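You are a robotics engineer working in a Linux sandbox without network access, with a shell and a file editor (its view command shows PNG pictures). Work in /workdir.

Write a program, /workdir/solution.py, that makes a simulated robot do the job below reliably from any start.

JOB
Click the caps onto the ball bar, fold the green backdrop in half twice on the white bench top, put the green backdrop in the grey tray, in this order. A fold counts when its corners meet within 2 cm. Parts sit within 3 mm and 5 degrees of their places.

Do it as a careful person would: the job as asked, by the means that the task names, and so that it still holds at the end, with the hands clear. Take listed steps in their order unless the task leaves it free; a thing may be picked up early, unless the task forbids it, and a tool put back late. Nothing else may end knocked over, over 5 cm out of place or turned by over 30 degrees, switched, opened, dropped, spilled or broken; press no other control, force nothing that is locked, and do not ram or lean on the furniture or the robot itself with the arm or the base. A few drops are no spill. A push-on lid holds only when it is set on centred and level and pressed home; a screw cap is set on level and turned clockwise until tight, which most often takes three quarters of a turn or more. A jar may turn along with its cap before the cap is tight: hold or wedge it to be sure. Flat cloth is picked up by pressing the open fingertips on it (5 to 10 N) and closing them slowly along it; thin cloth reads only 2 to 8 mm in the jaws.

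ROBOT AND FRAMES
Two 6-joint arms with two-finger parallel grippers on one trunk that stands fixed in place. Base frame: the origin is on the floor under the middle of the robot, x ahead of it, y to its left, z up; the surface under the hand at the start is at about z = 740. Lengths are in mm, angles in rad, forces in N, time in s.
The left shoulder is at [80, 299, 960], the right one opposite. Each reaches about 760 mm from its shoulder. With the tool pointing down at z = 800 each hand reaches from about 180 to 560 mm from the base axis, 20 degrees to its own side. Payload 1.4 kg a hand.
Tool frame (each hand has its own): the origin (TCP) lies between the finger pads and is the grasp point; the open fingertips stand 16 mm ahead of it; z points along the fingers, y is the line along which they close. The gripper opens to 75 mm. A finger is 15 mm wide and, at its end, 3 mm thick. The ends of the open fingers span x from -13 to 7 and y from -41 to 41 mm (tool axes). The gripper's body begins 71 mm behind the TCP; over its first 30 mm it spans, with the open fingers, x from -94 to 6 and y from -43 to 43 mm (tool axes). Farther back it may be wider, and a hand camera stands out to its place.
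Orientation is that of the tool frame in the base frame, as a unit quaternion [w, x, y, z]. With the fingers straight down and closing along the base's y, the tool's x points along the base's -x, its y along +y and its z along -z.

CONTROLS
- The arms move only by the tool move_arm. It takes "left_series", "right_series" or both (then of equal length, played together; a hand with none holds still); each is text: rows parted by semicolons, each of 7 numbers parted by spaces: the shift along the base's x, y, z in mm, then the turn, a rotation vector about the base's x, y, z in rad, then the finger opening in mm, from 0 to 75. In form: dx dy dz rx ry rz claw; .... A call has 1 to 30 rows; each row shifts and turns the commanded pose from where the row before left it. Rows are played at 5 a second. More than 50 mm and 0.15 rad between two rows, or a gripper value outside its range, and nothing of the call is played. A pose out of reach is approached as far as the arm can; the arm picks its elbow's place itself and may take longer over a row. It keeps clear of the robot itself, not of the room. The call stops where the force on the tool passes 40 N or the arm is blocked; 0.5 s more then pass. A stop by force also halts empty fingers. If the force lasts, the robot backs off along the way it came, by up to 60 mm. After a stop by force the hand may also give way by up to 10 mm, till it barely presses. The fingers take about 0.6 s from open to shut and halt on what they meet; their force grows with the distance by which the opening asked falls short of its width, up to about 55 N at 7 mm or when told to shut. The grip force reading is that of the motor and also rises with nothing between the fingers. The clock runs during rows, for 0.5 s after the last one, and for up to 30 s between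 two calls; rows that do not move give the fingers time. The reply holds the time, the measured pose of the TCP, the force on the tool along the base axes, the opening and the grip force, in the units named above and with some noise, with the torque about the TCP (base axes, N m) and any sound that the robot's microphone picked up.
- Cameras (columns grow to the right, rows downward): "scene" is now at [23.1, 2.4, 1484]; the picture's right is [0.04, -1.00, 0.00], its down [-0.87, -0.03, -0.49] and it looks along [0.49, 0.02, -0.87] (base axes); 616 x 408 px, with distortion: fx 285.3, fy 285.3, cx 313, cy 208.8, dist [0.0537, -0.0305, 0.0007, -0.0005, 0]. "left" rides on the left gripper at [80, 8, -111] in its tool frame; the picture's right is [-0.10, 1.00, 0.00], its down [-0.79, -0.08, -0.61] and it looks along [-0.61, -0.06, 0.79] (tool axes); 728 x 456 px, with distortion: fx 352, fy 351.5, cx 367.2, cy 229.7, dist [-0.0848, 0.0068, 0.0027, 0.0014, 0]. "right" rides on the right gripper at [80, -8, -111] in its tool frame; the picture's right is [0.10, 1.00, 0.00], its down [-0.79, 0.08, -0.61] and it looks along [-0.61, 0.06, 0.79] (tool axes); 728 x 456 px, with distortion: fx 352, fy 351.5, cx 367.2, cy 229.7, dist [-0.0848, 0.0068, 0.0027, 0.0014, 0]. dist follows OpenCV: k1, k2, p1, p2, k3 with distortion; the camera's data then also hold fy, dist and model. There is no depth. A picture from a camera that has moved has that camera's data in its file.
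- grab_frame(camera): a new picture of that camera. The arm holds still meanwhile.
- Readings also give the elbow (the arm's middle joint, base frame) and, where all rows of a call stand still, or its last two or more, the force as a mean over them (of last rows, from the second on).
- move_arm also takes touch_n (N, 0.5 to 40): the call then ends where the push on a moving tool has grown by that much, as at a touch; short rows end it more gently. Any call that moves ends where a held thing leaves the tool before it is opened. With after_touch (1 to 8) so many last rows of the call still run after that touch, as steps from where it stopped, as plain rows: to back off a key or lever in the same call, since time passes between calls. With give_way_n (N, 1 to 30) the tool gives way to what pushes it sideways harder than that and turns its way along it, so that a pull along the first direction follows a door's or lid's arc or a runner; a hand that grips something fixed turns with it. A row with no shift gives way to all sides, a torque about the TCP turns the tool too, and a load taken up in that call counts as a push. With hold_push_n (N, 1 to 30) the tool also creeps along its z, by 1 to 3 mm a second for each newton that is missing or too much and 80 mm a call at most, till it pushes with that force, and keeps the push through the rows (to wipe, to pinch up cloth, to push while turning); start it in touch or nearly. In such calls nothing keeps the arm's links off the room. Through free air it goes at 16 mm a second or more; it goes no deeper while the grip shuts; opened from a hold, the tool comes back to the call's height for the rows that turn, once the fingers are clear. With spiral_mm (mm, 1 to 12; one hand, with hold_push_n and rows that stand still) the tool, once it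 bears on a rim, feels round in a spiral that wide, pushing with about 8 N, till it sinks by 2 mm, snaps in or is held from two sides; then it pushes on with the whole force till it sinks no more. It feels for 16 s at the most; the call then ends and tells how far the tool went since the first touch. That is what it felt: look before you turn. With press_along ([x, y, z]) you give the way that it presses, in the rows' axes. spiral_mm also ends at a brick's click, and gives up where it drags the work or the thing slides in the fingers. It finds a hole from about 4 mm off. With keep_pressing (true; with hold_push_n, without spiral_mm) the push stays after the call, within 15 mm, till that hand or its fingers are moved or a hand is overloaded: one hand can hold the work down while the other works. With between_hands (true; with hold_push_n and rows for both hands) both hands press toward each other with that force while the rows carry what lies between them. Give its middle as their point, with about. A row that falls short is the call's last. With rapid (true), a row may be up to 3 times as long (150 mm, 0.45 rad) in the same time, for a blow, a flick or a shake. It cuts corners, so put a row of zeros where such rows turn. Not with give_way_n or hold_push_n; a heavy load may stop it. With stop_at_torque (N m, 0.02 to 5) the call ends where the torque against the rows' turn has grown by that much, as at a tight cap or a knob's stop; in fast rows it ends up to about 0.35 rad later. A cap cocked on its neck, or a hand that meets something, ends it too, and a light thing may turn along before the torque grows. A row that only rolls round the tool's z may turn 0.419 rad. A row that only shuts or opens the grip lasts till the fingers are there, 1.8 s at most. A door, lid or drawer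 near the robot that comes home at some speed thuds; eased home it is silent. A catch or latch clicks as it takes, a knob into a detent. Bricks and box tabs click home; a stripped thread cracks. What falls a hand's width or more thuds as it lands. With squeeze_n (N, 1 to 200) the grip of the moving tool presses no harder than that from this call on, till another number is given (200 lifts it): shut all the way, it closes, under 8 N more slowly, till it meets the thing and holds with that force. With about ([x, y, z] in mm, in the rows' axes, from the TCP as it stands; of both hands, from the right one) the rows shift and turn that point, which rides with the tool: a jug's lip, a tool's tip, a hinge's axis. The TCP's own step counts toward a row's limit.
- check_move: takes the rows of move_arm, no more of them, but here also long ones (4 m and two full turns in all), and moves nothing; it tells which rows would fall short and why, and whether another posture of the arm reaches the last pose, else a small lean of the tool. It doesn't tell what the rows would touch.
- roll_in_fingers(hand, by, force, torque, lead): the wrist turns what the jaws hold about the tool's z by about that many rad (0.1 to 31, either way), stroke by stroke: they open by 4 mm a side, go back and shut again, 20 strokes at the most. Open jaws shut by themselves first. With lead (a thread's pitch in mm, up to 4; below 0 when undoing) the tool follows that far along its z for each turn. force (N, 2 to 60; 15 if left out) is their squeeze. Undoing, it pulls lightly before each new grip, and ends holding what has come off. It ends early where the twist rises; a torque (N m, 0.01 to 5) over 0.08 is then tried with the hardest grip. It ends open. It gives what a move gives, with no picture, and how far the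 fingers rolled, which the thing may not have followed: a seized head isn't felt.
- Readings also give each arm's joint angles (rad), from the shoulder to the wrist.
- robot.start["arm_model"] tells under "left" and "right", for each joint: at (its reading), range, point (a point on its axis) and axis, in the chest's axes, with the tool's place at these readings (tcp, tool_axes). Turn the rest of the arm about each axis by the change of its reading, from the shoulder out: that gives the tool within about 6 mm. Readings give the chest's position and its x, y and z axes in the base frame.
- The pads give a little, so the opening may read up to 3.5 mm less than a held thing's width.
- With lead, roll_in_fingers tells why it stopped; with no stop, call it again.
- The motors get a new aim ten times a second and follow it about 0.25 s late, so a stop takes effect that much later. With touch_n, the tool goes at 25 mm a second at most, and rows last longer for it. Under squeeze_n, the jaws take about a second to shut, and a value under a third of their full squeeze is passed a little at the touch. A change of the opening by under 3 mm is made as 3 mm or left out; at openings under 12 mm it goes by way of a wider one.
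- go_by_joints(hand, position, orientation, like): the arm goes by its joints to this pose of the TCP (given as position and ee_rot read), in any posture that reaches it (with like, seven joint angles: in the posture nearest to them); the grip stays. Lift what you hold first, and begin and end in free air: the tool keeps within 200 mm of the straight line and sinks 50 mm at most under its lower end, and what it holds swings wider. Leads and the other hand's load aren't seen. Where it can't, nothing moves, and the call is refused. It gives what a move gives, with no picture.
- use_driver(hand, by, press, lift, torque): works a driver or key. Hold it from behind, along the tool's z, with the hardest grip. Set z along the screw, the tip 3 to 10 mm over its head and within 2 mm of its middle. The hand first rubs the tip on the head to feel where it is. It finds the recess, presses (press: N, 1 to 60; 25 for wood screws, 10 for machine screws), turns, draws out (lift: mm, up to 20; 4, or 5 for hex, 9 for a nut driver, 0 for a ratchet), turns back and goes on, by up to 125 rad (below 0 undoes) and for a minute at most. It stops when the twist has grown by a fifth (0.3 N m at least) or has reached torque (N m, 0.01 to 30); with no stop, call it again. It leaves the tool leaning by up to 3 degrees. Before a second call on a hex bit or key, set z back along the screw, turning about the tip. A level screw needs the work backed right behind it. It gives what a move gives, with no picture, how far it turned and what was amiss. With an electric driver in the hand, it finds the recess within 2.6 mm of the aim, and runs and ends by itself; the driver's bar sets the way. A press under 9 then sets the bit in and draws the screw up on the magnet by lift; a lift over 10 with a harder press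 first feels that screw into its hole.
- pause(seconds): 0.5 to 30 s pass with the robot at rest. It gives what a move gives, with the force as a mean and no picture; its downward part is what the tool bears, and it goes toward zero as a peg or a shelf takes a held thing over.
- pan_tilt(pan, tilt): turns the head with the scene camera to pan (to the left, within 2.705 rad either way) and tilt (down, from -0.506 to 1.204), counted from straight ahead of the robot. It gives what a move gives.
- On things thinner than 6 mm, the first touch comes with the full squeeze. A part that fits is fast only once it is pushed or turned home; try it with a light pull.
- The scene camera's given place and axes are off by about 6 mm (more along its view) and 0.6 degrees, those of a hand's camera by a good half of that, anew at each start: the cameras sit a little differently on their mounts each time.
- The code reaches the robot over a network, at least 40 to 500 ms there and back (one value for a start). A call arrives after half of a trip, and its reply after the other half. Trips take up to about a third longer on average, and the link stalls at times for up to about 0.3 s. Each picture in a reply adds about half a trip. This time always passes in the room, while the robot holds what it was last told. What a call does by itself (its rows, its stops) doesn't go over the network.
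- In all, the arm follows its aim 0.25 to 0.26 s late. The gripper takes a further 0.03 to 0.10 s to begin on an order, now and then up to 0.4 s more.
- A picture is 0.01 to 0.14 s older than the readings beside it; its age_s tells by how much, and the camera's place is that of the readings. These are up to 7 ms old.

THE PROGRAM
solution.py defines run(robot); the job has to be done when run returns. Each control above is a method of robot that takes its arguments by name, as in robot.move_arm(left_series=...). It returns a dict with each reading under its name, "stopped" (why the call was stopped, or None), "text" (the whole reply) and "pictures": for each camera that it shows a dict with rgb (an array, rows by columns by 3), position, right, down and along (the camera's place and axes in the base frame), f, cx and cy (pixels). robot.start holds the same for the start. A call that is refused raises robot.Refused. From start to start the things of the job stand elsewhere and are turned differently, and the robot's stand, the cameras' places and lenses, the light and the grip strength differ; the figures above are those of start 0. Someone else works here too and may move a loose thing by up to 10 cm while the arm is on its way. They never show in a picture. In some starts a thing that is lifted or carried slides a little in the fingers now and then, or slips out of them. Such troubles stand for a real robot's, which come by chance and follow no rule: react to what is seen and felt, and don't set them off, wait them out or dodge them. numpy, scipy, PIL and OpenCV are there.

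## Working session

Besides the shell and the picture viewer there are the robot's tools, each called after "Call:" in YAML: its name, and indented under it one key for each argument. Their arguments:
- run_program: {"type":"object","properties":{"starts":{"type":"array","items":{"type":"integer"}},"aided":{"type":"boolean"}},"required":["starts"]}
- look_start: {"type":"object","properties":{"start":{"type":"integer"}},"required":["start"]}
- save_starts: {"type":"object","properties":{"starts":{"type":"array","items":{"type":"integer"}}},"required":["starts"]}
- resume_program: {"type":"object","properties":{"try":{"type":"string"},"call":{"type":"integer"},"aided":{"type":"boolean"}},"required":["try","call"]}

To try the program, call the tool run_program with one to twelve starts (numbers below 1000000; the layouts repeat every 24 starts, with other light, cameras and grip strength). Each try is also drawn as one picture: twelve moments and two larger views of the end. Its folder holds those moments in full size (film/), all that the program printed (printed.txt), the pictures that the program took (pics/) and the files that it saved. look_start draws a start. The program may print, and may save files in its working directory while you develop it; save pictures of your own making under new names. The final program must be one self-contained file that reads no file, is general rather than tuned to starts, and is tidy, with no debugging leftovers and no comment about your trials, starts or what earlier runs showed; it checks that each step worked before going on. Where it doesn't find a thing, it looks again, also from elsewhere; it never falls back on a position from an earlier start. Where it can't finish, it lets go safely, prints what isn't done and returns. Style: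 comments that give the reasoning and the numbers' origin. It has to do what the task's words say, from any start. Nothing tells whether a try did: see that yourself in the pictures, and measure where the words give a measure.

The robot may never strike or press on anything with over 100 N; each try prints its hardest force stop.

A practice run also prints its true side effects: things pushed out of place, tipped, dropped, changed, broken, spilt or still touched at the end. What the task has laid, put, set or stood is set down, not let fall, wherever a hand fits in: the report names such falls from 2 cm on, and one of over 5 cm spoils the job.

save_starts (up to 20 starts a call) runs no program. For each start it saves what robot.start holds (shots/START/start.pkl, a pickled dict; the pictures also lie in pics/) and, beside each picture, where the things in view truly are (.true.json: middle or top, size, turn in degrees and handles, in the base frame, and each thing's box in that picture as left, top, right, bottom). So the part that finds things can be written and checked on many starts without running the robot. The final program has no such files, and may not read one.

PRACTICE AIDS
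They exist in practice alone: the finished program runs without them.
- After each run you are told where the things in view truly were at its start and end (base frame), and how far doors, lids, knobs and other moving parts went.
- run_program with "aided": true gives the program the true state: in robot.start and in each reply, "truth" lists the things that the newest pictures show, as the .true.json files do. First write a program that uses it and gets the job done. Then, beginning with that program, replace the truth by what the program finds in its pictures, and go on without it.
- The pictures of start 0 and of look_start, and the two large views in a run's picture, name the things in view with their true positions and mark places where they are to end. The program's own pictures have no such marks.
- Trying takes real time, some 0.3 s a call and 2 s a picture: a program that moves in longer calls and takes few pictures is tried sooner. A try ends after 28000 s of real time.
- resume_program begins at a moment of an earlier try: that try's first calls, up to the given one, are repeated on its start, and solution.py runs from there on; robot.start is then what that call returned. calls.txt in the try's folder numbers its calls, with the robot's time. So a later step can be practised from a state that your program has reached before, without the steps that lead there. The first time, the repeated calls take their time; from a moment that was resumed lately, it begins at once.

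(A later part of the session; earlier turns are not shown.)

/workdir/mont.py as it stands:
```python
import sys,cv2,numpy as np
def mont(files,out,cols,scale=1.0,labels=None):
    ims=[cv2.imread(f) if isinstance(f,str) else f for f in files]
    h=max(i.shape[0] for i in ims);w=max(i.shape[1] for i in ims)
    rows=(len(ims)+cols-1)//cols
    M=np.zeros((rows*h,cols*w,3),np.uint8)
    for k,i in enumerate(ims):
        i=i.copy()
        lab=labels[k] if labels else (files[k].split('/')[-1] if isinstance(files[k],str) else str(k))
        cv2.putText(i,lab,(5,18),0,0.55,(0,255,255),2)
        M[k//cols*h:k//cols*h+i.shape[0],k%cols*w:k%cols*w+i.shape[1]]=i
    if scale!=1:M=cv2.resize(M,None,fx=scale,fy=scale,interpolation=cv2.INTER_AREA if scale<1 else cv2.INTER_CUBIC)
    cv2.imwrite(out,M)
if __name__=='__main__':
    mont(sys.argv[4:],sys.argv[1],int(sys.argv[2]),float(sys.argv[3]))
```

Call:
run_program:
  starts: [252,253,254,255,256,257,258,259,260,261,262,263]

```text
start 252: the program ran to its end; ended at 700 s after 391 calls; force stops 0; side effects: none; picture: runs/225_start252/film.png
truly, at the start (base frame, mm): sphere cap middle [311.0, 491.0, 759.0], turned -34.0 degrees; sphere cap middle [412.0, 504.0, 759.0], turned -173.0 degrees; sphere cap middle [715.0, 315.0, 759.0], turned 50.0 degrees; sphere cap middle [403.0, 431.0, 759.0], turned -46.0 degrees; green backdrop middle [441.0, 65.0, 741.0], its own corners [[277.0, 244.0, 741.0], [300.0, -135.0, 741.0], [607.0, -114.0, 741.0], [581.0, 263.0, 742.0]], 99% lying open; tray top [549.0, -313.0, 744.0], turned -99.0 degrees; lid middle [0.0, 681.0, 697.0], turned 0.0 degrees; spray can middle [0.0, 681.0, 613.0], turned 0.0 degrees; ball bar middle [433.0, 340.0, 771.0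], turned -90.0 degrees
truly, at the end (base frame, mm): sphere cap middle [538.0, 340.0, 783.0], turned -113.0 degrees; sphere cap middle [398.0, 340.0, 783.0], turned 89.0 degrees; sphere cap middle [328.0, 340.0, 783.0], turned 120.0 degrees; sphere cap middle [468.0, 340.0, 783.0], turned 60.0 degrees; green backdrop middle [546.0, -324.0, 749.0], its own corners [[631.0, -245.0, 745.0], [638.0, -252.0, 752.0], [637.0, -245.0, 750.0], [630.0, -248.0, 747.0]], 25% lying open; white bench top top [548.0, -245.0, 740.0], turned -90.0 degrees; tray top [549.0, -313.0, 744.0], turned -99.0 degrees; ball bar middle [433.0, 340.0, 771.0], turned -90.0 degrees; hexagon post middle [401.0, -496.0, 776.0], turned -90.0 degrees; hexagon post middle [459.0, -496.0, 776.0], turned -90.0 degrees; grey tray middle [549.0, -313.0, 752.0], turned -99.0 degrees; hexagon post middle [517.0, -496.0, 776.0], turned -90.0 degrees

start 253: the program ran to its end; ended at 723 s after 404 calls; force stops 0; side effects: none; picture: runs/225_start253/film.png
truly, at the start (base frame, mm): sphere cap middle [421.0, 440.0, 759.0], turned 102.0 degrees; sphere cap middle [780.0, 318.0, 759.0], turned 35.0 degrees; sphere cap middle [340.0, 428.0, 759.0], turned 155.0 degrees; sphere cap middle [630.0, 377.0, 759.0], turned 15.0 degrees; green backdrop middle [499.0, 43.0, 741.0], its own corners [[338.0, 225.0, 741.0], [354.0, -154.0, 741.0], [662.0, -140.0, 741.0], [642.0, 238.0, 742.0]], 99% lying open; white bench top top [598.0, -295.0, 740.0], turned -90.0 degrees; tray top [487.0, -348.0, 744.0], turned -90.0 degrees; ball bar middle [483.0, 290.0, 771.0], turned -90.0 degrees; grey tray middle [487.0, -348.0, 752.0], turned -90.0 degrees
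truly, at the end (base frame, mm): sphere cap middle [518.0, 290.0, 783.0], turned -103.0 degrees; sphere cap middle [378.0, 290.0, 783.0], turned -107.0 degrees; sphere cap middle [588.0, 290.0, 783.0], turned -93.0 degrees; sphere cap middle [448.0, 290.0, 783.0], turned -106.0 degrees; green backdrop middle [519.0, 56.0, 743.0], its own corners [[425.0, 265.0, 741.0], [347.0, -114.0, 741.0], [650.0, -142.0, 741.0], [651.0, 236.0, 742.0]], 89% lying open; white bench top top [598.0, -295.0, 740.0], turned -90.0 degrees; tray top [487.0, -348.0, 744.0], turned -90.0 degrees; ball bar middle [483.0, 290.0, 771.0], turned -90.0 degrees; grey tray middle [487.0, -348.0, 752.0], turned -90.0 degrees
Gave up: the backdrop is rumpled. Not done: fold the backdrop twice; put the backdrop in the tray

start 254: the program ran to its end; ended at 675 s after 401 calls; force stops 0; side effects: none; picture: runs/225_start254/film.png
truly, at the start (base frame, mm): sphere cap middle [348.0, 418.0, 759.0], turned 40.0 degrees; sphere cap middle [507.0, 416.0, 759.0], turned -142.0 degrees; sphere cap middle [647.0, 445.0, 759.0], turned -14.0 degrees; sphere cap middle [434.0, 502.0, 759.0], turned 154.0 degrees; green backdrop middle [552.0, 63.0, 741.0], its own corners [[372.0, 226.0, 741.0], [430.0, -149.0, 741.0], [734.0, -100.0, 741.0], [673.0, 273.0, 742.0]], 99% lying open; white bench top top [598.0, -245.0, 740.0], turned -90.0 degrees; tray top [507.0, -312.0, 744.0], turned -95.0 degrees; ball bar middle [483.0, 340.0, 771.0], turned -90.0 degrees
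truly, at the end (base frame, mm): sphere cap middle [588.0, 340.0, 783.0], turned -51.0 degrees; sphere cap middle [448.0, 340.0, 783.0], turned 133.0 degrees; sphere cap middle [378.0, 340.0, 783.0], turned 94.0 degrees; sphere cap middle [518.0, 340.0, 783.0], turned -92.0 degrees; green backdrop middle [527.0, -309.0, 749.0], its own corners [[600.0, -213.0, 745.0], [600.0, -225.0, 754.0], [597.0, -215.0, 751.0], [600.0, -220.0, 748.0]], 25% lying open; white bench top top [598.0, -245.0, 740.0], turned -90.0 degrees; tray top [507.0, -312.0, 744.0], turned -95.0 degrees; ball bar middle [483.0, 340.0, 771.0], turned -90.0 degrees; grey tray middle [507.0, -312.0, 752.0], turned -95.0 degrees; hexagon post middle [451.0, -496.0, 776.0], turned -90.0 degrees; hexagon post middle [509.0, -496.0, 776.0], turned -90.0 degrees

start 255: the program ran to its end; ended at 712 s after 410 calls; force stops 0; side effects: none; picture: runs/225_start255/film.png
truly, at the start (base frame, mm): sphere cap middle [350.0, 372.0, 759.0], turned -45.0 degrees; sphere cap middle [578.0, 387.0, 759.0], turned 165.0 degrees; sphere cap middle [447.0, 442.0, 759.0], turned 16.0 degrees; sphere cap middle [781.0, 329.0, 759.0], turned -118.0 degrees; green backdrop middle [533.0, 34.0, 741.0], its own corners [[368.0, 212.0, 741.0], [393.0, -166.0, 741.0], [700.0, -145.0, 741.0], [672.0, 233.0, 742.0]], 99% lying open; white bench top top [598.0, -295.0, 740.0], turned -90.0 degrees; tray top [506.0, -340.0, 744.0], turned -98.0 degrees; ball bar middle [483.0, 290.0, 771.0], turned -90.0 degrees
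truly, at the end (base frame, mm): sphere cap middle [588.0, 290.0, 783.0], turned -59.0 degrees; sphere cap middle [448.0, 290.0, 783.0], turned -89.0 degrees; sphere cap middle [518.0, 290.0, 783.0], turned -111.0 degrees; sphere cap middle [378.0, 290.0, 783.0], turned -93.0 degrees; green backdrop middle [518.0, -352.0, 748.0], its own corners [[588.0, -261.0, 745.0], [593.0, -266.0, 753.0], [593.0, -261.0, 750.0], [588.0, -263.0, 747.0]], 25% lying open; white bench top top [598.0, -295.0, 740.0], turned -90.0 degrees; tray top [506.0, -340.0, 744.0], turned -98.0 degrees; ball bar middle [483.0, 290.0, 771.0], turned -90.0 degrees; grey tray middle [506.0, -340.0, 752.0], turned -98.0 degrees

start 256: the program ran to its end; ended at 683 s after 375 calls; force stops 0; side effects: none; picture: runs/225_start256/film.png
truly, at the start (base frame, mm): sphere cap middle [461.0, 491.0, 759.0], turned -159.0 degrees; sphere cap middle [387.0, 483.0, 759.0], turned 9.0 degrees; sphere cap middle [443.0, 409.0, 759.0], turned 5.0 degrees; sphere cap middle [593.0, 415.0, 759.0], turned 107.0 degrees; green backdrop middle [504.0, 84.0, 741.0], its own corners [[342.0, 265.0, 741.0], [361.0, -114.0, 741.0], [668.0, -97.0, 741.0], [646.0, 281.0, 742.0]], 99% lying open; white bench top top [598.0, -245.0, 740.0], turned -90.0 degrees; tray top [548.0, -310.0, 744.0], turned -82.0 degrees; ball bar middle [483.0, 340.0, 771.0], turned -90.0 degrees; red reject bin middle [60.0, 711.0, 1010.0], turned 0.0 degrees
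truly, at the end (base frame, mm): sphere cap middle [518.0, 340.0, 783.0], turned -91.0 degrees; sphere cap middle [588.0, 340.0, 783.0], turned -86.0 degrees; sphere cap middle [378.0, 340.0, 783.0], turned 102.0 degrees; sphere cap middle [448.0, 340.0, 783.0], turned -67.0 degrees; green backdrop middle [565.0, -315.0, 748.0], its own corners [[616.0, -210.0, 745.0], [613.0, -210.0, 754.0], [608.0, -203.0, 753.0], [616.0, -214.0, 747.0]], 25% lying open; white bench top top [598.0, -245.0, 740.0], turned -90.0 degrees; tray top [548.0, -310.0, 744.0], turned -82.0 degrees; ball bar middle [483.0, 340.0, 771.0], turned -90.0 degrees; hexagon post middle [451.0, -496.0, 776.0], turned -90.0 degrees; grey tray middle [548.0, -310.0, 752.0], turned -82.0 degrees; hexagon post middle [509.0, -496.0, 776.0], turned -90.0 degrees

start 257: the program ran to its end; ended at 781 s after 395 calls; force stops 0; side effects: none; picture: runs/225_start257/film.png
truly, at the start (base frame, mm): sphere cap middle [508.0, 433.0, 759.0], turned -56.0 degrees; sphere cap middle [333.0, 426.0, 759.0], turned -16.0 degrees; sphere cap middle [365.0, 503.0, 759.0], turned -76.0 degrees; sphere cap middle [437.0, 438.0, 759.0], turned -80.0 degrees; green backdrop middle [439.0, 61.0, 741.0], its own corners [[267.0, 233.0, 741.0], [306.0, -145.0, 741.0], [612.0, -111.0, 741.0], [570.0, 265.0, 742.0]], 99% lying open; white bench top top [498.0, -245.0, 740.0], turned -90.0 degrees; tray top [390.0, -287.0, 744.0], turned -96.0 degrees; lid middle [-50.0, 681.0, 697.0], turned 0.0 degrees; ball bar middle [383.0, 340.0, 771.0], turned -90.0 degrees; grey tray middle [390.0, -287.0, 752.0], turned -96.0 degrees
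truly, at the end (base frame, mm): sphere cap middle [278.0, 340.0, 783.0], turned 105.0 degrees; sphere cap middle [488.0, 340.0, 783.0], turned 18.0 degrees; sphere cap middle [348.0, 340.0, 783.0], turned 118.0 degrees; sphere cap middle [418.0, 340.0, 783.0], turned -82.0 degrees; green backdrop middle [412.0, -311.0, 750.0], its own corners [[476.0, -224.0, 745.0], [491.0, -224.0, 753.0], [490.0, -214.0, 750.0], [486.0, -232.0, 746.0]], 24% lying open; white bench top top [498.0, -245.0, 740.0], turned -90.0 degrees; tray top [390.0, -287.0, 744.0], turned -96.0 degrees; ball bar middle [383.0, 340.0, 771.0], turned -90.0 degrees; grey tray middle [390.0, -287.0, 752.0], turned -96.0 degrees; hexagon post middle [409.0, -496.0, 776.0], turned -90.0 degrees; hexagon post middle [351.0, -496.0, 776.0], turned -90.0 degrees; hexagon post middle [467.0, -496.0, 776.0], turned -90.0 degrees; hexagon post middle [525.0, -496.0, 776.0], turned -90.0 degrees

start 258: the program ran to its end; ended at 743 s after 445 calls; force stops 0; side effects: none; picture: runs/225_start258/film.png
truly, at the start (base frame, mm): sphere cap middle [361.0, 476.0, 759.0], turned -163.0 degrees; sphere cap middle [566.0, 517.0, 759.0], turned -25.0 degrees; sphere cap middle [460.0, 465.0, 759.0], turned -28.0 degrees; sphere cap middle [412.0, 550.0, 759.0], turned -141.0 degrees; green backdrop middle [544.0, 105.0, 741.0], its own corners [[374.0, 279.0, 741.0], [409.0, -99.0, 741.0], [715.0, -69.0, 741.0], [677.0, 307.0, 742.0]], 99% lying open; white bench top top [598.0, -195.0, 740.0], turned -90.0 degrees; tray top [554.0, -236.0, 744.0], turned -95.0 degrees; ball bar middle [483.0, 390.0, 771.0], turned -90.0 degrees
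truly, at the end (base frame, mm): sphere cap middle [588.0, 390.0, 783.0], turned -102.0 degrees; sphere cap middle [378.0, 390.0, 783.0], turned 161.0 degrees; sphere cap middle [518.0, 390.0, 783.0], turned -110.0 degrees; sphere cap middle [448.0, 390.0, 783.0], turned 90.0 degrees; green backdrop middle [524.0, -204.0, 749.0], its own corners [[583.0, -117.0, 745.0], [612.0, -145.0, 762.0], [605.0, -119.0, 751.0], [602.0, -119.0, 749.0]], 26% lying open; white bench top top [598.0, -195.0, 740.0], turned -90.0 degrees; tray top [554.0, -236.0, 744.0], turned -95.0 degrees; hexagon post middle [451.0, -446.0, 776.0], turned -90.0 degrees; ball bar middle [483.0, 390.0, 771.0], turned -90.0 degrees; hexagon post middle [509.0, -446.0, 776.0], turned -90.0 degrees; hexagon post middle [451.0, -504.0, 776.0], turned -90.0 degrees; hexagon post middle [567.0, -446.0, 776.0], turned -90.0 degrees; grey tray middle [554.0, -236.0, 752.0], turned -95.0 degrees; hexagon post middle [509.0, -504.0, 776.0], turned -90.0 degrees

start 259: the program ran to its end; ended at 827 s after 418 calls; force stops 0; side effects: none; picture: runs/225_start259/film.png
truly, at the start (base frame, mm): sphere cap middle [404.0, 438.0, 759.0], turned 81.0 degrees; sphere cap middle [676.0, 289.0, 759.0], turned -82.0 degrees; sphere cap middle [561.0, 446.0, 759.0], turned 6.0 degrees; sphere cap middle [535.0, 361.0, 759.0], turned -132.0 degrees; green backdrop middle [486.0, 23.0, 741.0], its own corners [[292.0, 169.0, 741.0], [384.0, -199.0, 741.0], [682.0, -123.0, 741.0], [587.0, 243.0, 742.0]], 99% lying open; white bench top top [548.0, -295.0, 740.0], turned -90.0 degrees; tray top [502.0, -354.0, 744.0], turned -78.0 degrees; ball bar middle [433.0, 290.0, 771.0],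 turned -90.0 degrees
truly, at the end (base frame, mm): sphere cap middle [538.0, 290.0, 783.0], turned -101.0 degrees; sphere cap middle [328.0, 290.0, 783.0], turned -14.0 degrees; sphere cap middle [398.0, 290.0, 783.0], turned -77.0 degrees; sphere cap middle [468.0, 290.0, 783.0], turned -137.0 degrees; green backdrop middle [523.0, -361.0, 748.0], its own corners [[556.0, -249.0, 745.0], [563.0, -254.0, 754.0], [558.0, -247.0, 750.0], [557.0, -252.0, 747.0]], 26% lying open; white bench top top [548.0, -295.0, 740.0], turned -90.0 degrees; tray top [502.0, -354.0, 744.0], turned -78.0 degrees; ball bar middle [433.0, 290.0, 771.0], turned -90.0 degrees; grey tray middle [502.0, -354.0, 752.0], turned -78.0 degrees

start 260: the program ran to its end; ended at 716 s after 411 calls; force stops 0; side effects: none; picture: runs/225_start260/film.png
truly, at the start (base frame, mm): sphere cap middle [320.0, 382.0, 759.0], turned -110.0 degrees; sphere cap middle [403.0, 364.0, 759.0], turned -147.0 degrees; sphere cap middle [569.0, 369.0, 759.0], turned 33.0 degrees; sphere cap middle [496.0, 410.0, 759.0], turned -72.0 degrees; green backdrop middle [529.0, 22.0, 741.0], its own corners [[353.0, 189.0, 741.0], [402.0, -187.0, 741.0], [707.0, -145.0, 741.0], [654.0, 229.0, 742.0]], 99% lying open; white bench top top [548.0, -295.0, 740.0], turned -90.0 degrees; tray top [511.0, -373.0, 744.0], turned -92.0 degrees; ball bar middle [433.0, 290.0, 771.0], turned -90.0 degrees
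truly, at the end (base frame, mm): sphere cap middle [468.0, 290.0, 783.0], turned 31.0 degrees; sphere cap middle [538.0, 290.0, 783.0], turned -125.0 degrees; sphere cap middle [328.0, 290.0, 783.0], turned -75.0 degrees; sphere cap middle [398.0, 290.0, 783.0], turned -101.0 degrees; green backdrop middle [538.0, -356.0, 748.0], its own corners [[603.0, -256.0, 745.0], [593.0, -266.0, 754.0], [590.0, -258.0, 753.0], [602.0, -255.0, 747.0]], 26% lying open; white bench top top [548.0, -295.0, 740.0], turned -90.0 degrees; tray top [511.0, -373.0, 744.0], turned -92.0 degrees; ball bar middle [433.0, 290.0, 771.0], turned -90.0 degrees; grey tray middle [511.0, -373.0, 752.0], turned -92.0 degrees

start 261: the program ran to its end; ended at 724 s after 365 calls; force stops 0; side effects: none; picture: runs/225_start261/film.png
truly, at the start (base frame, mm): sphere cap middle [370.0, 455.0, 759.0], turned -120.0 degrees; sphere cap middle [619.0, 414.0, 759.0], turned 10.0 degrees; sphere cap middle [451.0, 467.0, 759.0], turned 89.0 degrees; sphere cap middle [574.0, 498.0, 759.0], turned 10.0 degrees; green backdrop middle [548.0, 82.0, 741.0], its own corners [[397.0, 273.0, 741.0], [393.0, -107.0, 741.0], [701.0, -109.0, 741.0], [702.0, 269.0, 742.0]], 99% lying open; white bench top top [598.0, -245.0, 740.0], turned -90.0 degrees; tray top [559.0, -289.0, 744.0], turned -78.0 degrees; ball bar middle [483.0, 340.0, 771.0], turned -90.0 degrees
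truly, at the end (base frame, mm): sphere cap middle [588.0, 340.0, 783.0], turned -99.0 degrees; sphere cap middle [378.0, 340.0, 783.0], turned 105.0 degrees; sphere cap middle [518.0, 340.0, 783.0], turned -96.0 degrees; sphere cap middle [448.0, 340.0, 783.0], turned 106.0 degrees; green backdrop middle [578.0, -297.0, 748.0], its own corners [[622.0, -190.0, 745.0], [627.0, -190.0, 752.0], [627.0, -188.0, 749.0], [623.0, -192.0, 747.0]], 25% lying open; white bench top top [598.0, -245.0, 740.0], turned -90.0 degrees; tray top [559.0, -289.0, 744.0], turned -78.0 degrees; ball bar middle [483.0, 340.0, 771.0], turned -90.0 degrees; hexagon post middle [451.0, -496.0, 776.0], turned -90.0 degrees; grey tray middle [559.0, -289.0, 752.0], turned -78.0 degrees; hexagon post middle [509.0, -496.0, 776.0], turned -90.0 degrees

start 262: the program ran to its end; ended at 704 s after 397 calls; force stops 0; side effects: none; picture: runs/225_start262/film.png
truly, at the start (base frame, mm): sphere cap middle [537.0, 354.0, 759.0], turned -4.0 degrees; sphere cap middle [519.0, 467.0, 759.0], turned 0.0 degrees; sphere cap middle [398.0, 358.0, 759.0], turned -22.0 degrees; sphere cap middle [747.0, 352.0, 759.0], turned 144.0 degrees; green backdrop middle [540.0, 39.0, 741.0], its own corners [[379.0, 221.0, 741.0], [396.0, -159.0, 741.0], [703.0, -143.0, 741.0], [683.0, 235.0, 742.0]], 99% lying open; white bench top top [598.0, -295.0, 740.0], turned -90.0 degrees; tray top [598.0, -346.0, 744.0], turned -97.0 degrees; ball bar middle [483.0, 290.0, 771.0], turned -90.0 degrees; red reject bin middle [60.0, 661.0, 1010.0], turned 0.0 degrees
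truly, at the end (base frame, mm): sphere cap middle [588.0, 290.0, 783.0], turned -89.0 degrees; sphere cap middle [518.0, 290.0, 783.0], turned -108.0 degrees; sphere cap middle [448.0, 290.0, 783.0], turned -73.0 degrees; sphere cap middle [378.0, 290.0, 783.0], turned 92.0 degrees; green backdrop middle [559.0, -349.0, 748.0], its own corners [[649.0, -272.0, 745.0], [650.0, -280.0, 752.0], [649.0, -271.0, 749.0], [648.0, -275.0, 747.0]], 25% lying open; white bench top top [598.0, -295.0, 740.0], turned -90.0 degrees; tray top [598.0, -346.0, 744.0], turned -97.0 degrees; ball bar middle [483.0, 290.0, 771.0], turned -90.0 degrees

start 263: the program ran to its end; ended at 691 s after 365 calls; force stops 0; side effects: none; picture: runs/225_start263/film.png
truly, at the start (base frame, mm): sphere cap middle [336.0, 365.0, 759.0], turned 175.0 degrees; sphere cap middle [380.0, 443.0, 759.0], turned 52.0 degrees; sphere cap middle [415.0, 368.0, 759.0], turned -154.0 degrees; sphere cap middle [703.0, 337.0, 759.0], turned 179.0 degrees; green backdrop middle [485.0, 37.0, 741.0], its own corners [[307.0, 203.0, 741.0], [360.0, -173.0, 741.0], [665.0, -129.0, 741.0], [609.0, 245.0, 742.0]], 99% lying open; white bench top top [598.0, -295.0, 740.0], turned -90.0 degrees; tray top [508.0, -344.0, 744.0], turned -82.0 degrees; ball bar middle [483.0, 290.0, 771.0], turned -90.0 degrees; grey tray middle [508.0, -344.0, 752.0], turned -82.0 degrees
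truly, at the end (base frame, mm): sphere cap middle [518.0, 290.0, 783.0], turned -104.0 degrees; sphere cap middle [448.0, 290.0, 783.0], turned -152.0 degrees; sphere cap middle [588.0, 290.0, 783.0], turned -124.0 degrees; sphere cap middle [378.0, 290.0, 783.0], turned -92.0 degrees; green backdrop middle [523.0, -328.0, 748.0], its own corners [[571.0, -225.0, 745.0], [574.0, -222.0, 753.0], [576.0, -222.0, 750.0], [571.0, -228.0, 747.0]], 25% lying open; white bench top top [598.0, -295.0, 740.0], turned -90.0 degrees; tray top [508.0, -344.0, 744.0], turned -82.0 degrees; ball bar middle [483.0, 290.0, 771.0], turned -90.0 degrees; grey tray middle [508.0, -344.0, 752.0], turned -82.0 degrees
```

```bash
cd /workdir; for s in 253 258; do ls runs/225_start$s/pics/*.png | xargs -n1 basename | tail -42 | sed 's/.png//' | tr '\n' ' '; echo; done; sed -n '/^def pinch_sides/,/^def second_fold_poses/p' src/e_cloth.py | grep -v "#DEV" | head -100
```

```text
226_left 229_scene 232_left 236_left 258_left 262_left 274_scene 275_scene 278_left 281_left 284_left 287_left 293_right 296_right 300_right 303_right 307_right 310_right 314_right 322_left 323_right 328_left 329_right 334_left 335_right 355_scene 360_left 361_right 368_left 369_right 380_left 381_right 386_left 387_right 407_scene 412_left 413_right 421_left 422_right 427_left 428_right 447_scene 
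253_right 256_right 260_right 263_right 266_right 269_right 272_right 276_right 283_left 284_right 294_scene 299_left 300_right 308_left 309_right 315_left 316_right 335_scene 340_left 341_right 348_left 349_right 359_left 360_right 365_left 366_right 380_scene 383_right 387_right 394_right 401_right 407_right 415_scene 427_scene 437_scene 448_scene 451_right 457_right 464_right 473_scene 476_right 490_scene 
def pinch_sides(rig, corners, tilts, fussy):
    """Pinches the middles of the cloth's sides. A ridge that rises off the middle would leave the
    corners twice as far apart, so the hands check it before and after. True if both hold."""
    aims, ahead = {hand: side_pinch(hand, corners, tilts[hand]) for hand in SIDE}, level(frame_of(corners)[2])
    for tries_left in (2, 1, 0):
        press(rig, aims, PINCH_OPENING, 11, hover=9)
        misses = off_middle(rig, corners)
        if np.isinf(list(misses.values())).any():
            if fussy or not all(lies_at(rig.look(hand), corners) for hand in SIDE):
                return lift_off(rig, SIDE)
            break
        if np.abs(list(misses.values())).max() < 2.5 or not tries_left:
            break
        rig.lines({hand: [shifted(aim, 14 * UP)] for hand, aim in aims.items()})
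        aims = {hand: shifted(aim, 0.7 * misses[hand] * ahead) for hand, aim in aims.items()}
    shut_slowly(rig, SIDE, PINCH_OPENING)
    gathered = corners + np.outer([1, 1, -1, -1], 14 * ahead)  # the ridge takes up 28 mm
    misses = off_middle(rig, gathered) if fussy else dict.fromkeys(SIDE, 0)
    if holds_cloth(rig, SIDE) and max(map(abs, misses.values())) < 4:
        return True
    lift_off(rig, SIDE, PINCH_OPENING)
    # A half that has become too short has buckled, about 25 mm from the pinch.
    buckles = {hand: shifted(aims[hand], -25 * np.sign(miss) * ahead)
               for hand, miss in misses.items() if 4 <= abs(miss) < np.inf}
    if buckles:
        smooth_out(rig, buckles)


def fold_once(rig, corners, fussy):
    calibration = rig.calibration
    place, tilts = plan_pinch(rig, corners)
    if place is not None:
        return draw_near(rig, corners, place)
    for hand in SIDE:
        rig.travel(hand, shifted(side_pinch(hand, corners, tilts[hand]), 70 * UP), PINCH_OPENING)
    views = [rig.look(hand) for hand in SIDE]
    seen = [calibration.see_cloth(view) for view in views]
    corners = raised(calibration.cloth)
    if not (any(seen) and all(lies_at(view, corners) for view in views)):
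        return  # it has been moved
    if not pinch_sides(rig, corners, tilts, fussy):
        return
    # The hands also take up any wrinkle: sagging, the cloth would drag on the bench.
    apart = np.linalg.norm(fingertips(rig.arms["left"]) - fingertips(rig.arms["right"]))
    span = apart + np.clip(WIDTH - size_of(corners)[1], 0, 12) - 2
    carry(rig, {hand: [shifted(rig.arms[hand].target, 30 * UP)] for hand in SIDE}, 15)
    ways, yaw = plan_strip(rig, corners, span, tilts)
    carry(rig, {hand: way[:2] for hand, way in ways.items()}, 20)
    rig.note(rig.robot.pause(seconds=1))  # for the swinging to die down
    for part, step in ((slice(2, 4), 10), (slice(4, 5), 20), (slice(5, 6), 10)):
        carry(rig, {hand: way[part] for hand, way in ways.items()}, step)
    rig.grip({hand: 30 for hand in SIDE}, rows=1)
    rig.lines({hand: [shifted(way[-1], z * UP - 25 * level(yaw)) for z in (25, 90)] for hand, way in ways.items()})


# --------------------------------------------------------------------------------------
# The second fold. One hand takes the strip's right end and lays it onto the left end.
# --------------------------------------------------------------------------------------

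END_BITE, END_GAP = 39.9, 10.1
END_INSET = 72.0  # from the far edge; nearer to the corners, the crease would bend them up
END_LEANS = np.array([0, 4, 8, 12]) * DEG  # upright is best, but leaning forward reaches farther
SLIDE = 115.0  # by how much the strip follows the hand as its end is lifted
# The fold forms where the hanging end meets the bench when it swings over, and does not roll
# on after that. This height of the fingertips then puts the fold in the strip's middle.
TURN_HEIGHT = 199.5
# The fingertips' way from there, as (distance past their final place, height, lean to the left).
LAY = [(-125, TURN_HEIGHT - 25, 3), (-30, 45, 10), (16.5, 14, 12)]
LAY_BEYOND = 4.0  # the end comes to lie this much nearer to the robot than where the fingertips aim


def far_frame(corners, k):
    """The frame at a far corner of an outline, with the far side along its y."""
    return np.r_[corners[k][:2], heading(corners[3] - corners[2]) - np.pi / 2]


def end_hook(corners, lean):
    edge = corners[2] + END_INSET * unit(corners[1] - corners[2])
    return Hook(edge, level(far_frame(corners, 2)[2] + np.pi / 2), lean, END_BITE, END_GAP, 2.0, 6 * DEG)


def lay_pose(end, y, z, side, lean):
    """`end` is the far_frame at the strip's left end."""
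    spot = from_frame(end, [LAY_BEYOND - END_INSET, y - END_BITE, CLOTH_Z + z])
    return on_tips(spot, tool_axes(end[2], lean, side * DEG))


def second_fold_poses(room, strip, lean, share=1.0):
```

View /workdir/runs/225_start253/film.png

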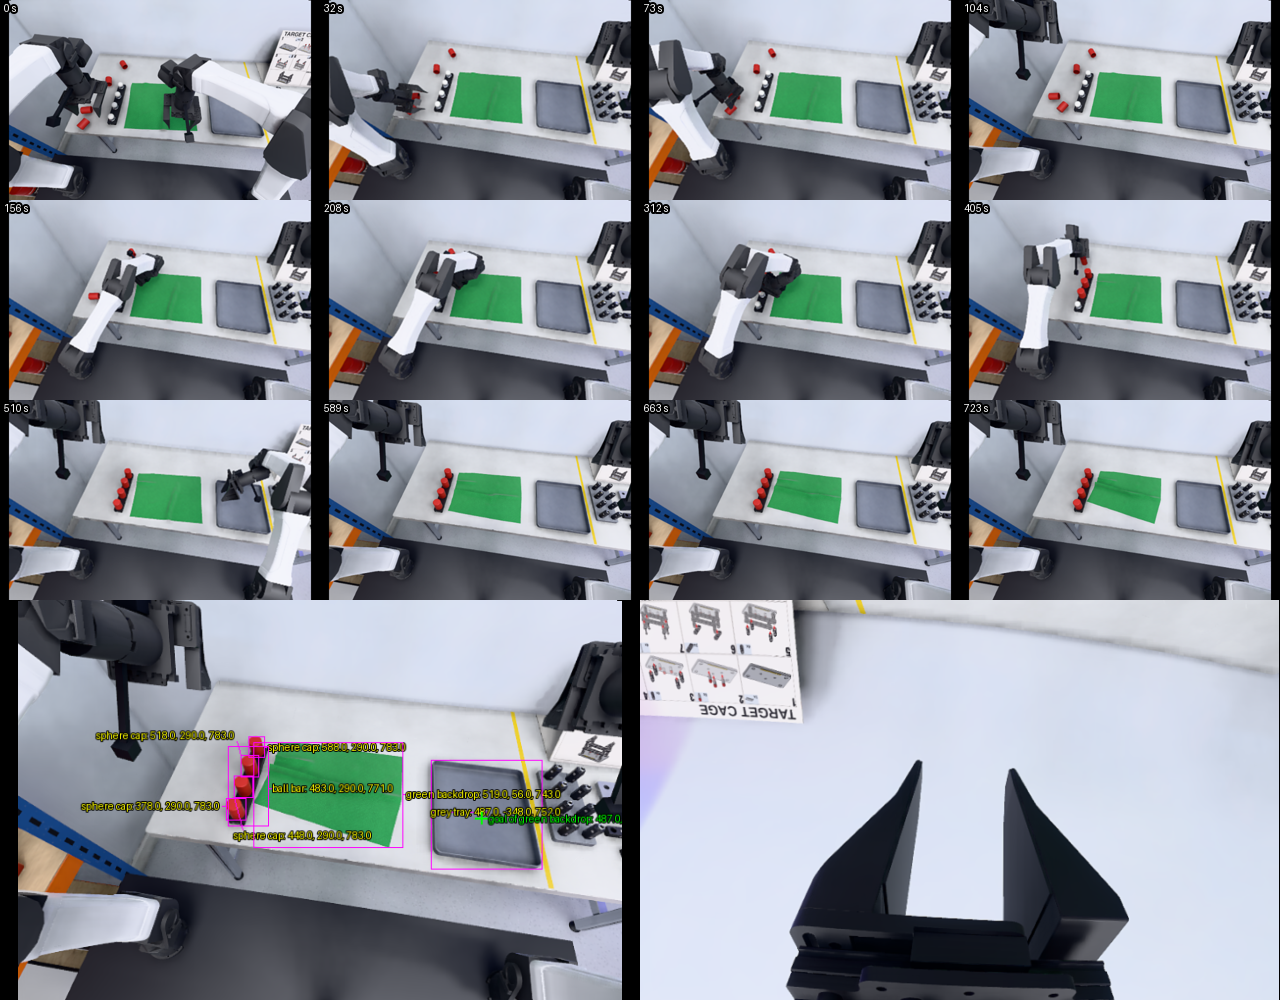

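View /workdir/runs/225_start258/film.png

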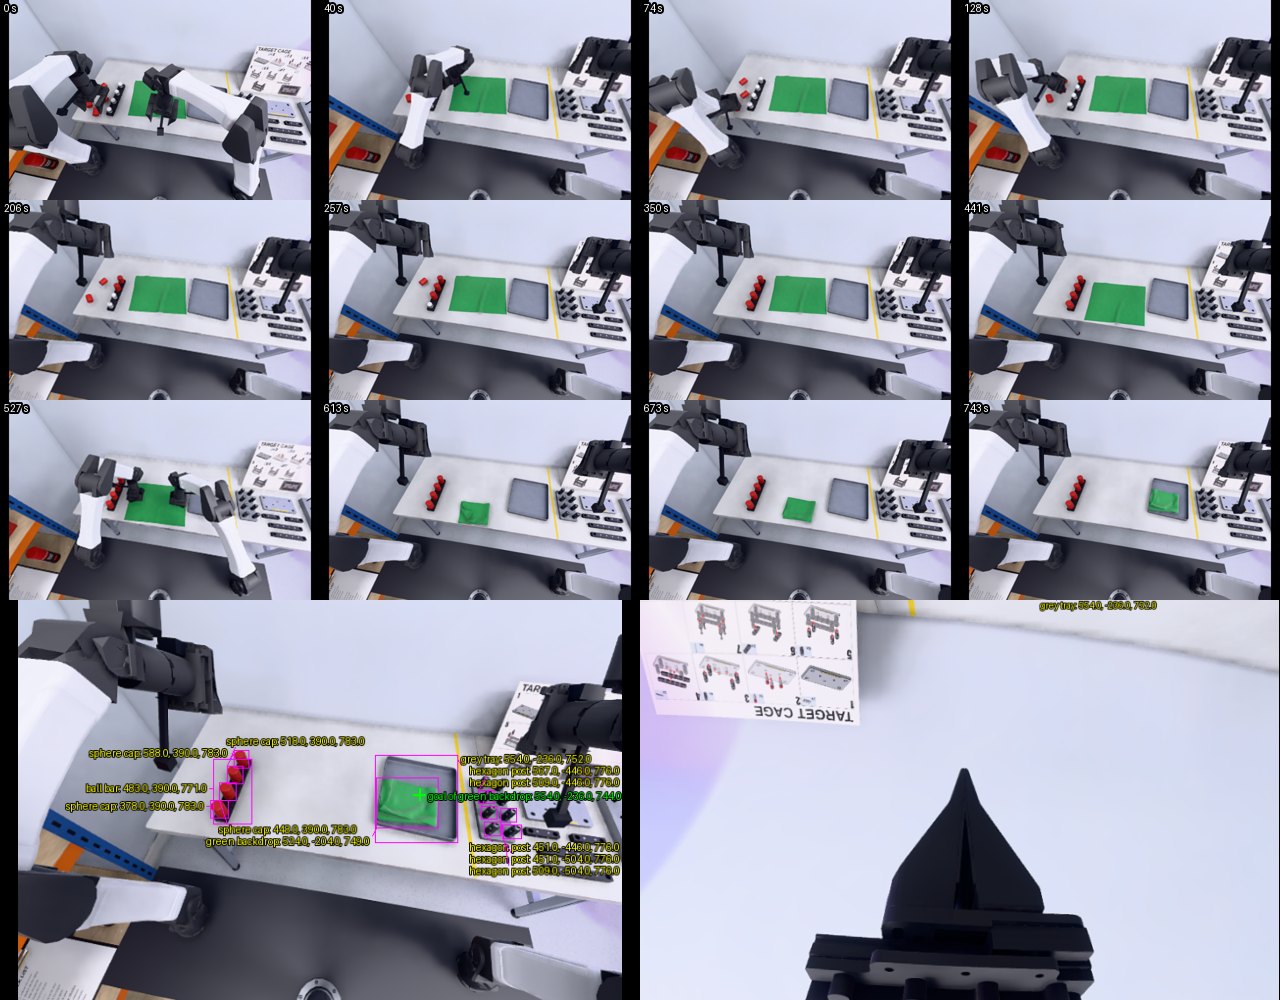

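```bash
cd /workdir && A=runs/225_start253/pics; B=runs/225_start258/pics; python3 mont.py m.png 3 0.6 $A/334_left.png $A/386_left.png $A/427_left.png $B/365_left.png $B/383_right.png $B/401_right.png $B/407_right.png $B/451_right.png $B/457_right.png $B/464_right.png $B/476_right.png $B/490_scene.png; ls runs/225_start258; grep -l -i "left the tool\|thud\|stopped" runs/225_*/*.txt; cat runs/225_*/printed.txt; cmp solution.py sol_v4.py && echo same
```

```text
calls.txt
film
film.png
pics
printed.txt
solution.py
Gave up: the backdrop is rumpled. Not done: fold the backdrop twice; put the backdrop in the tray
same
```

View /workdir/m.png

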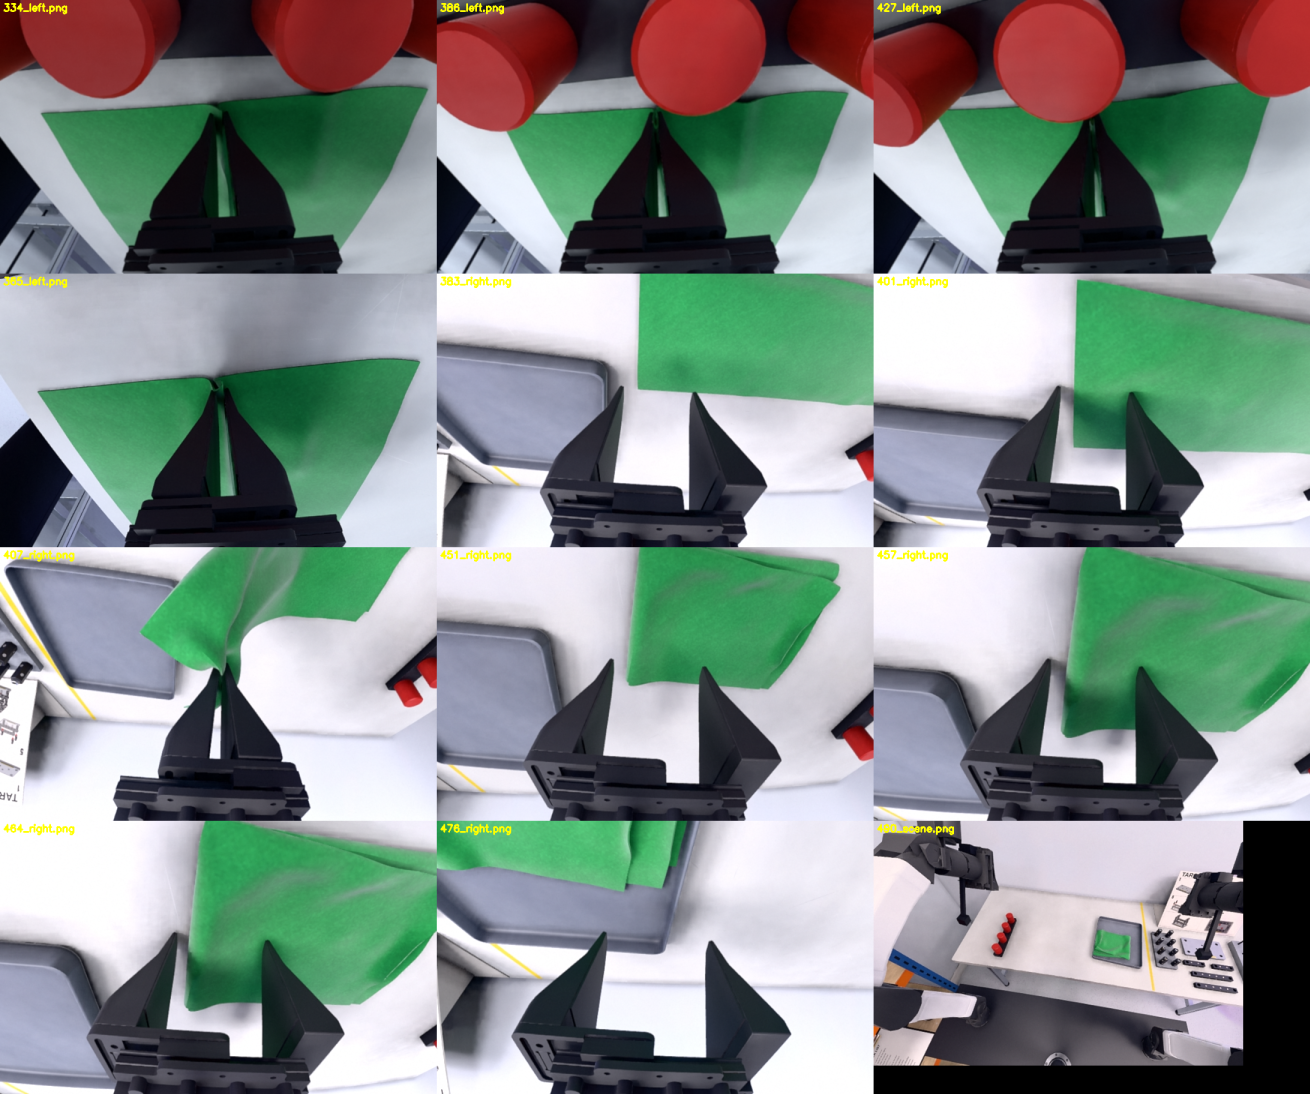

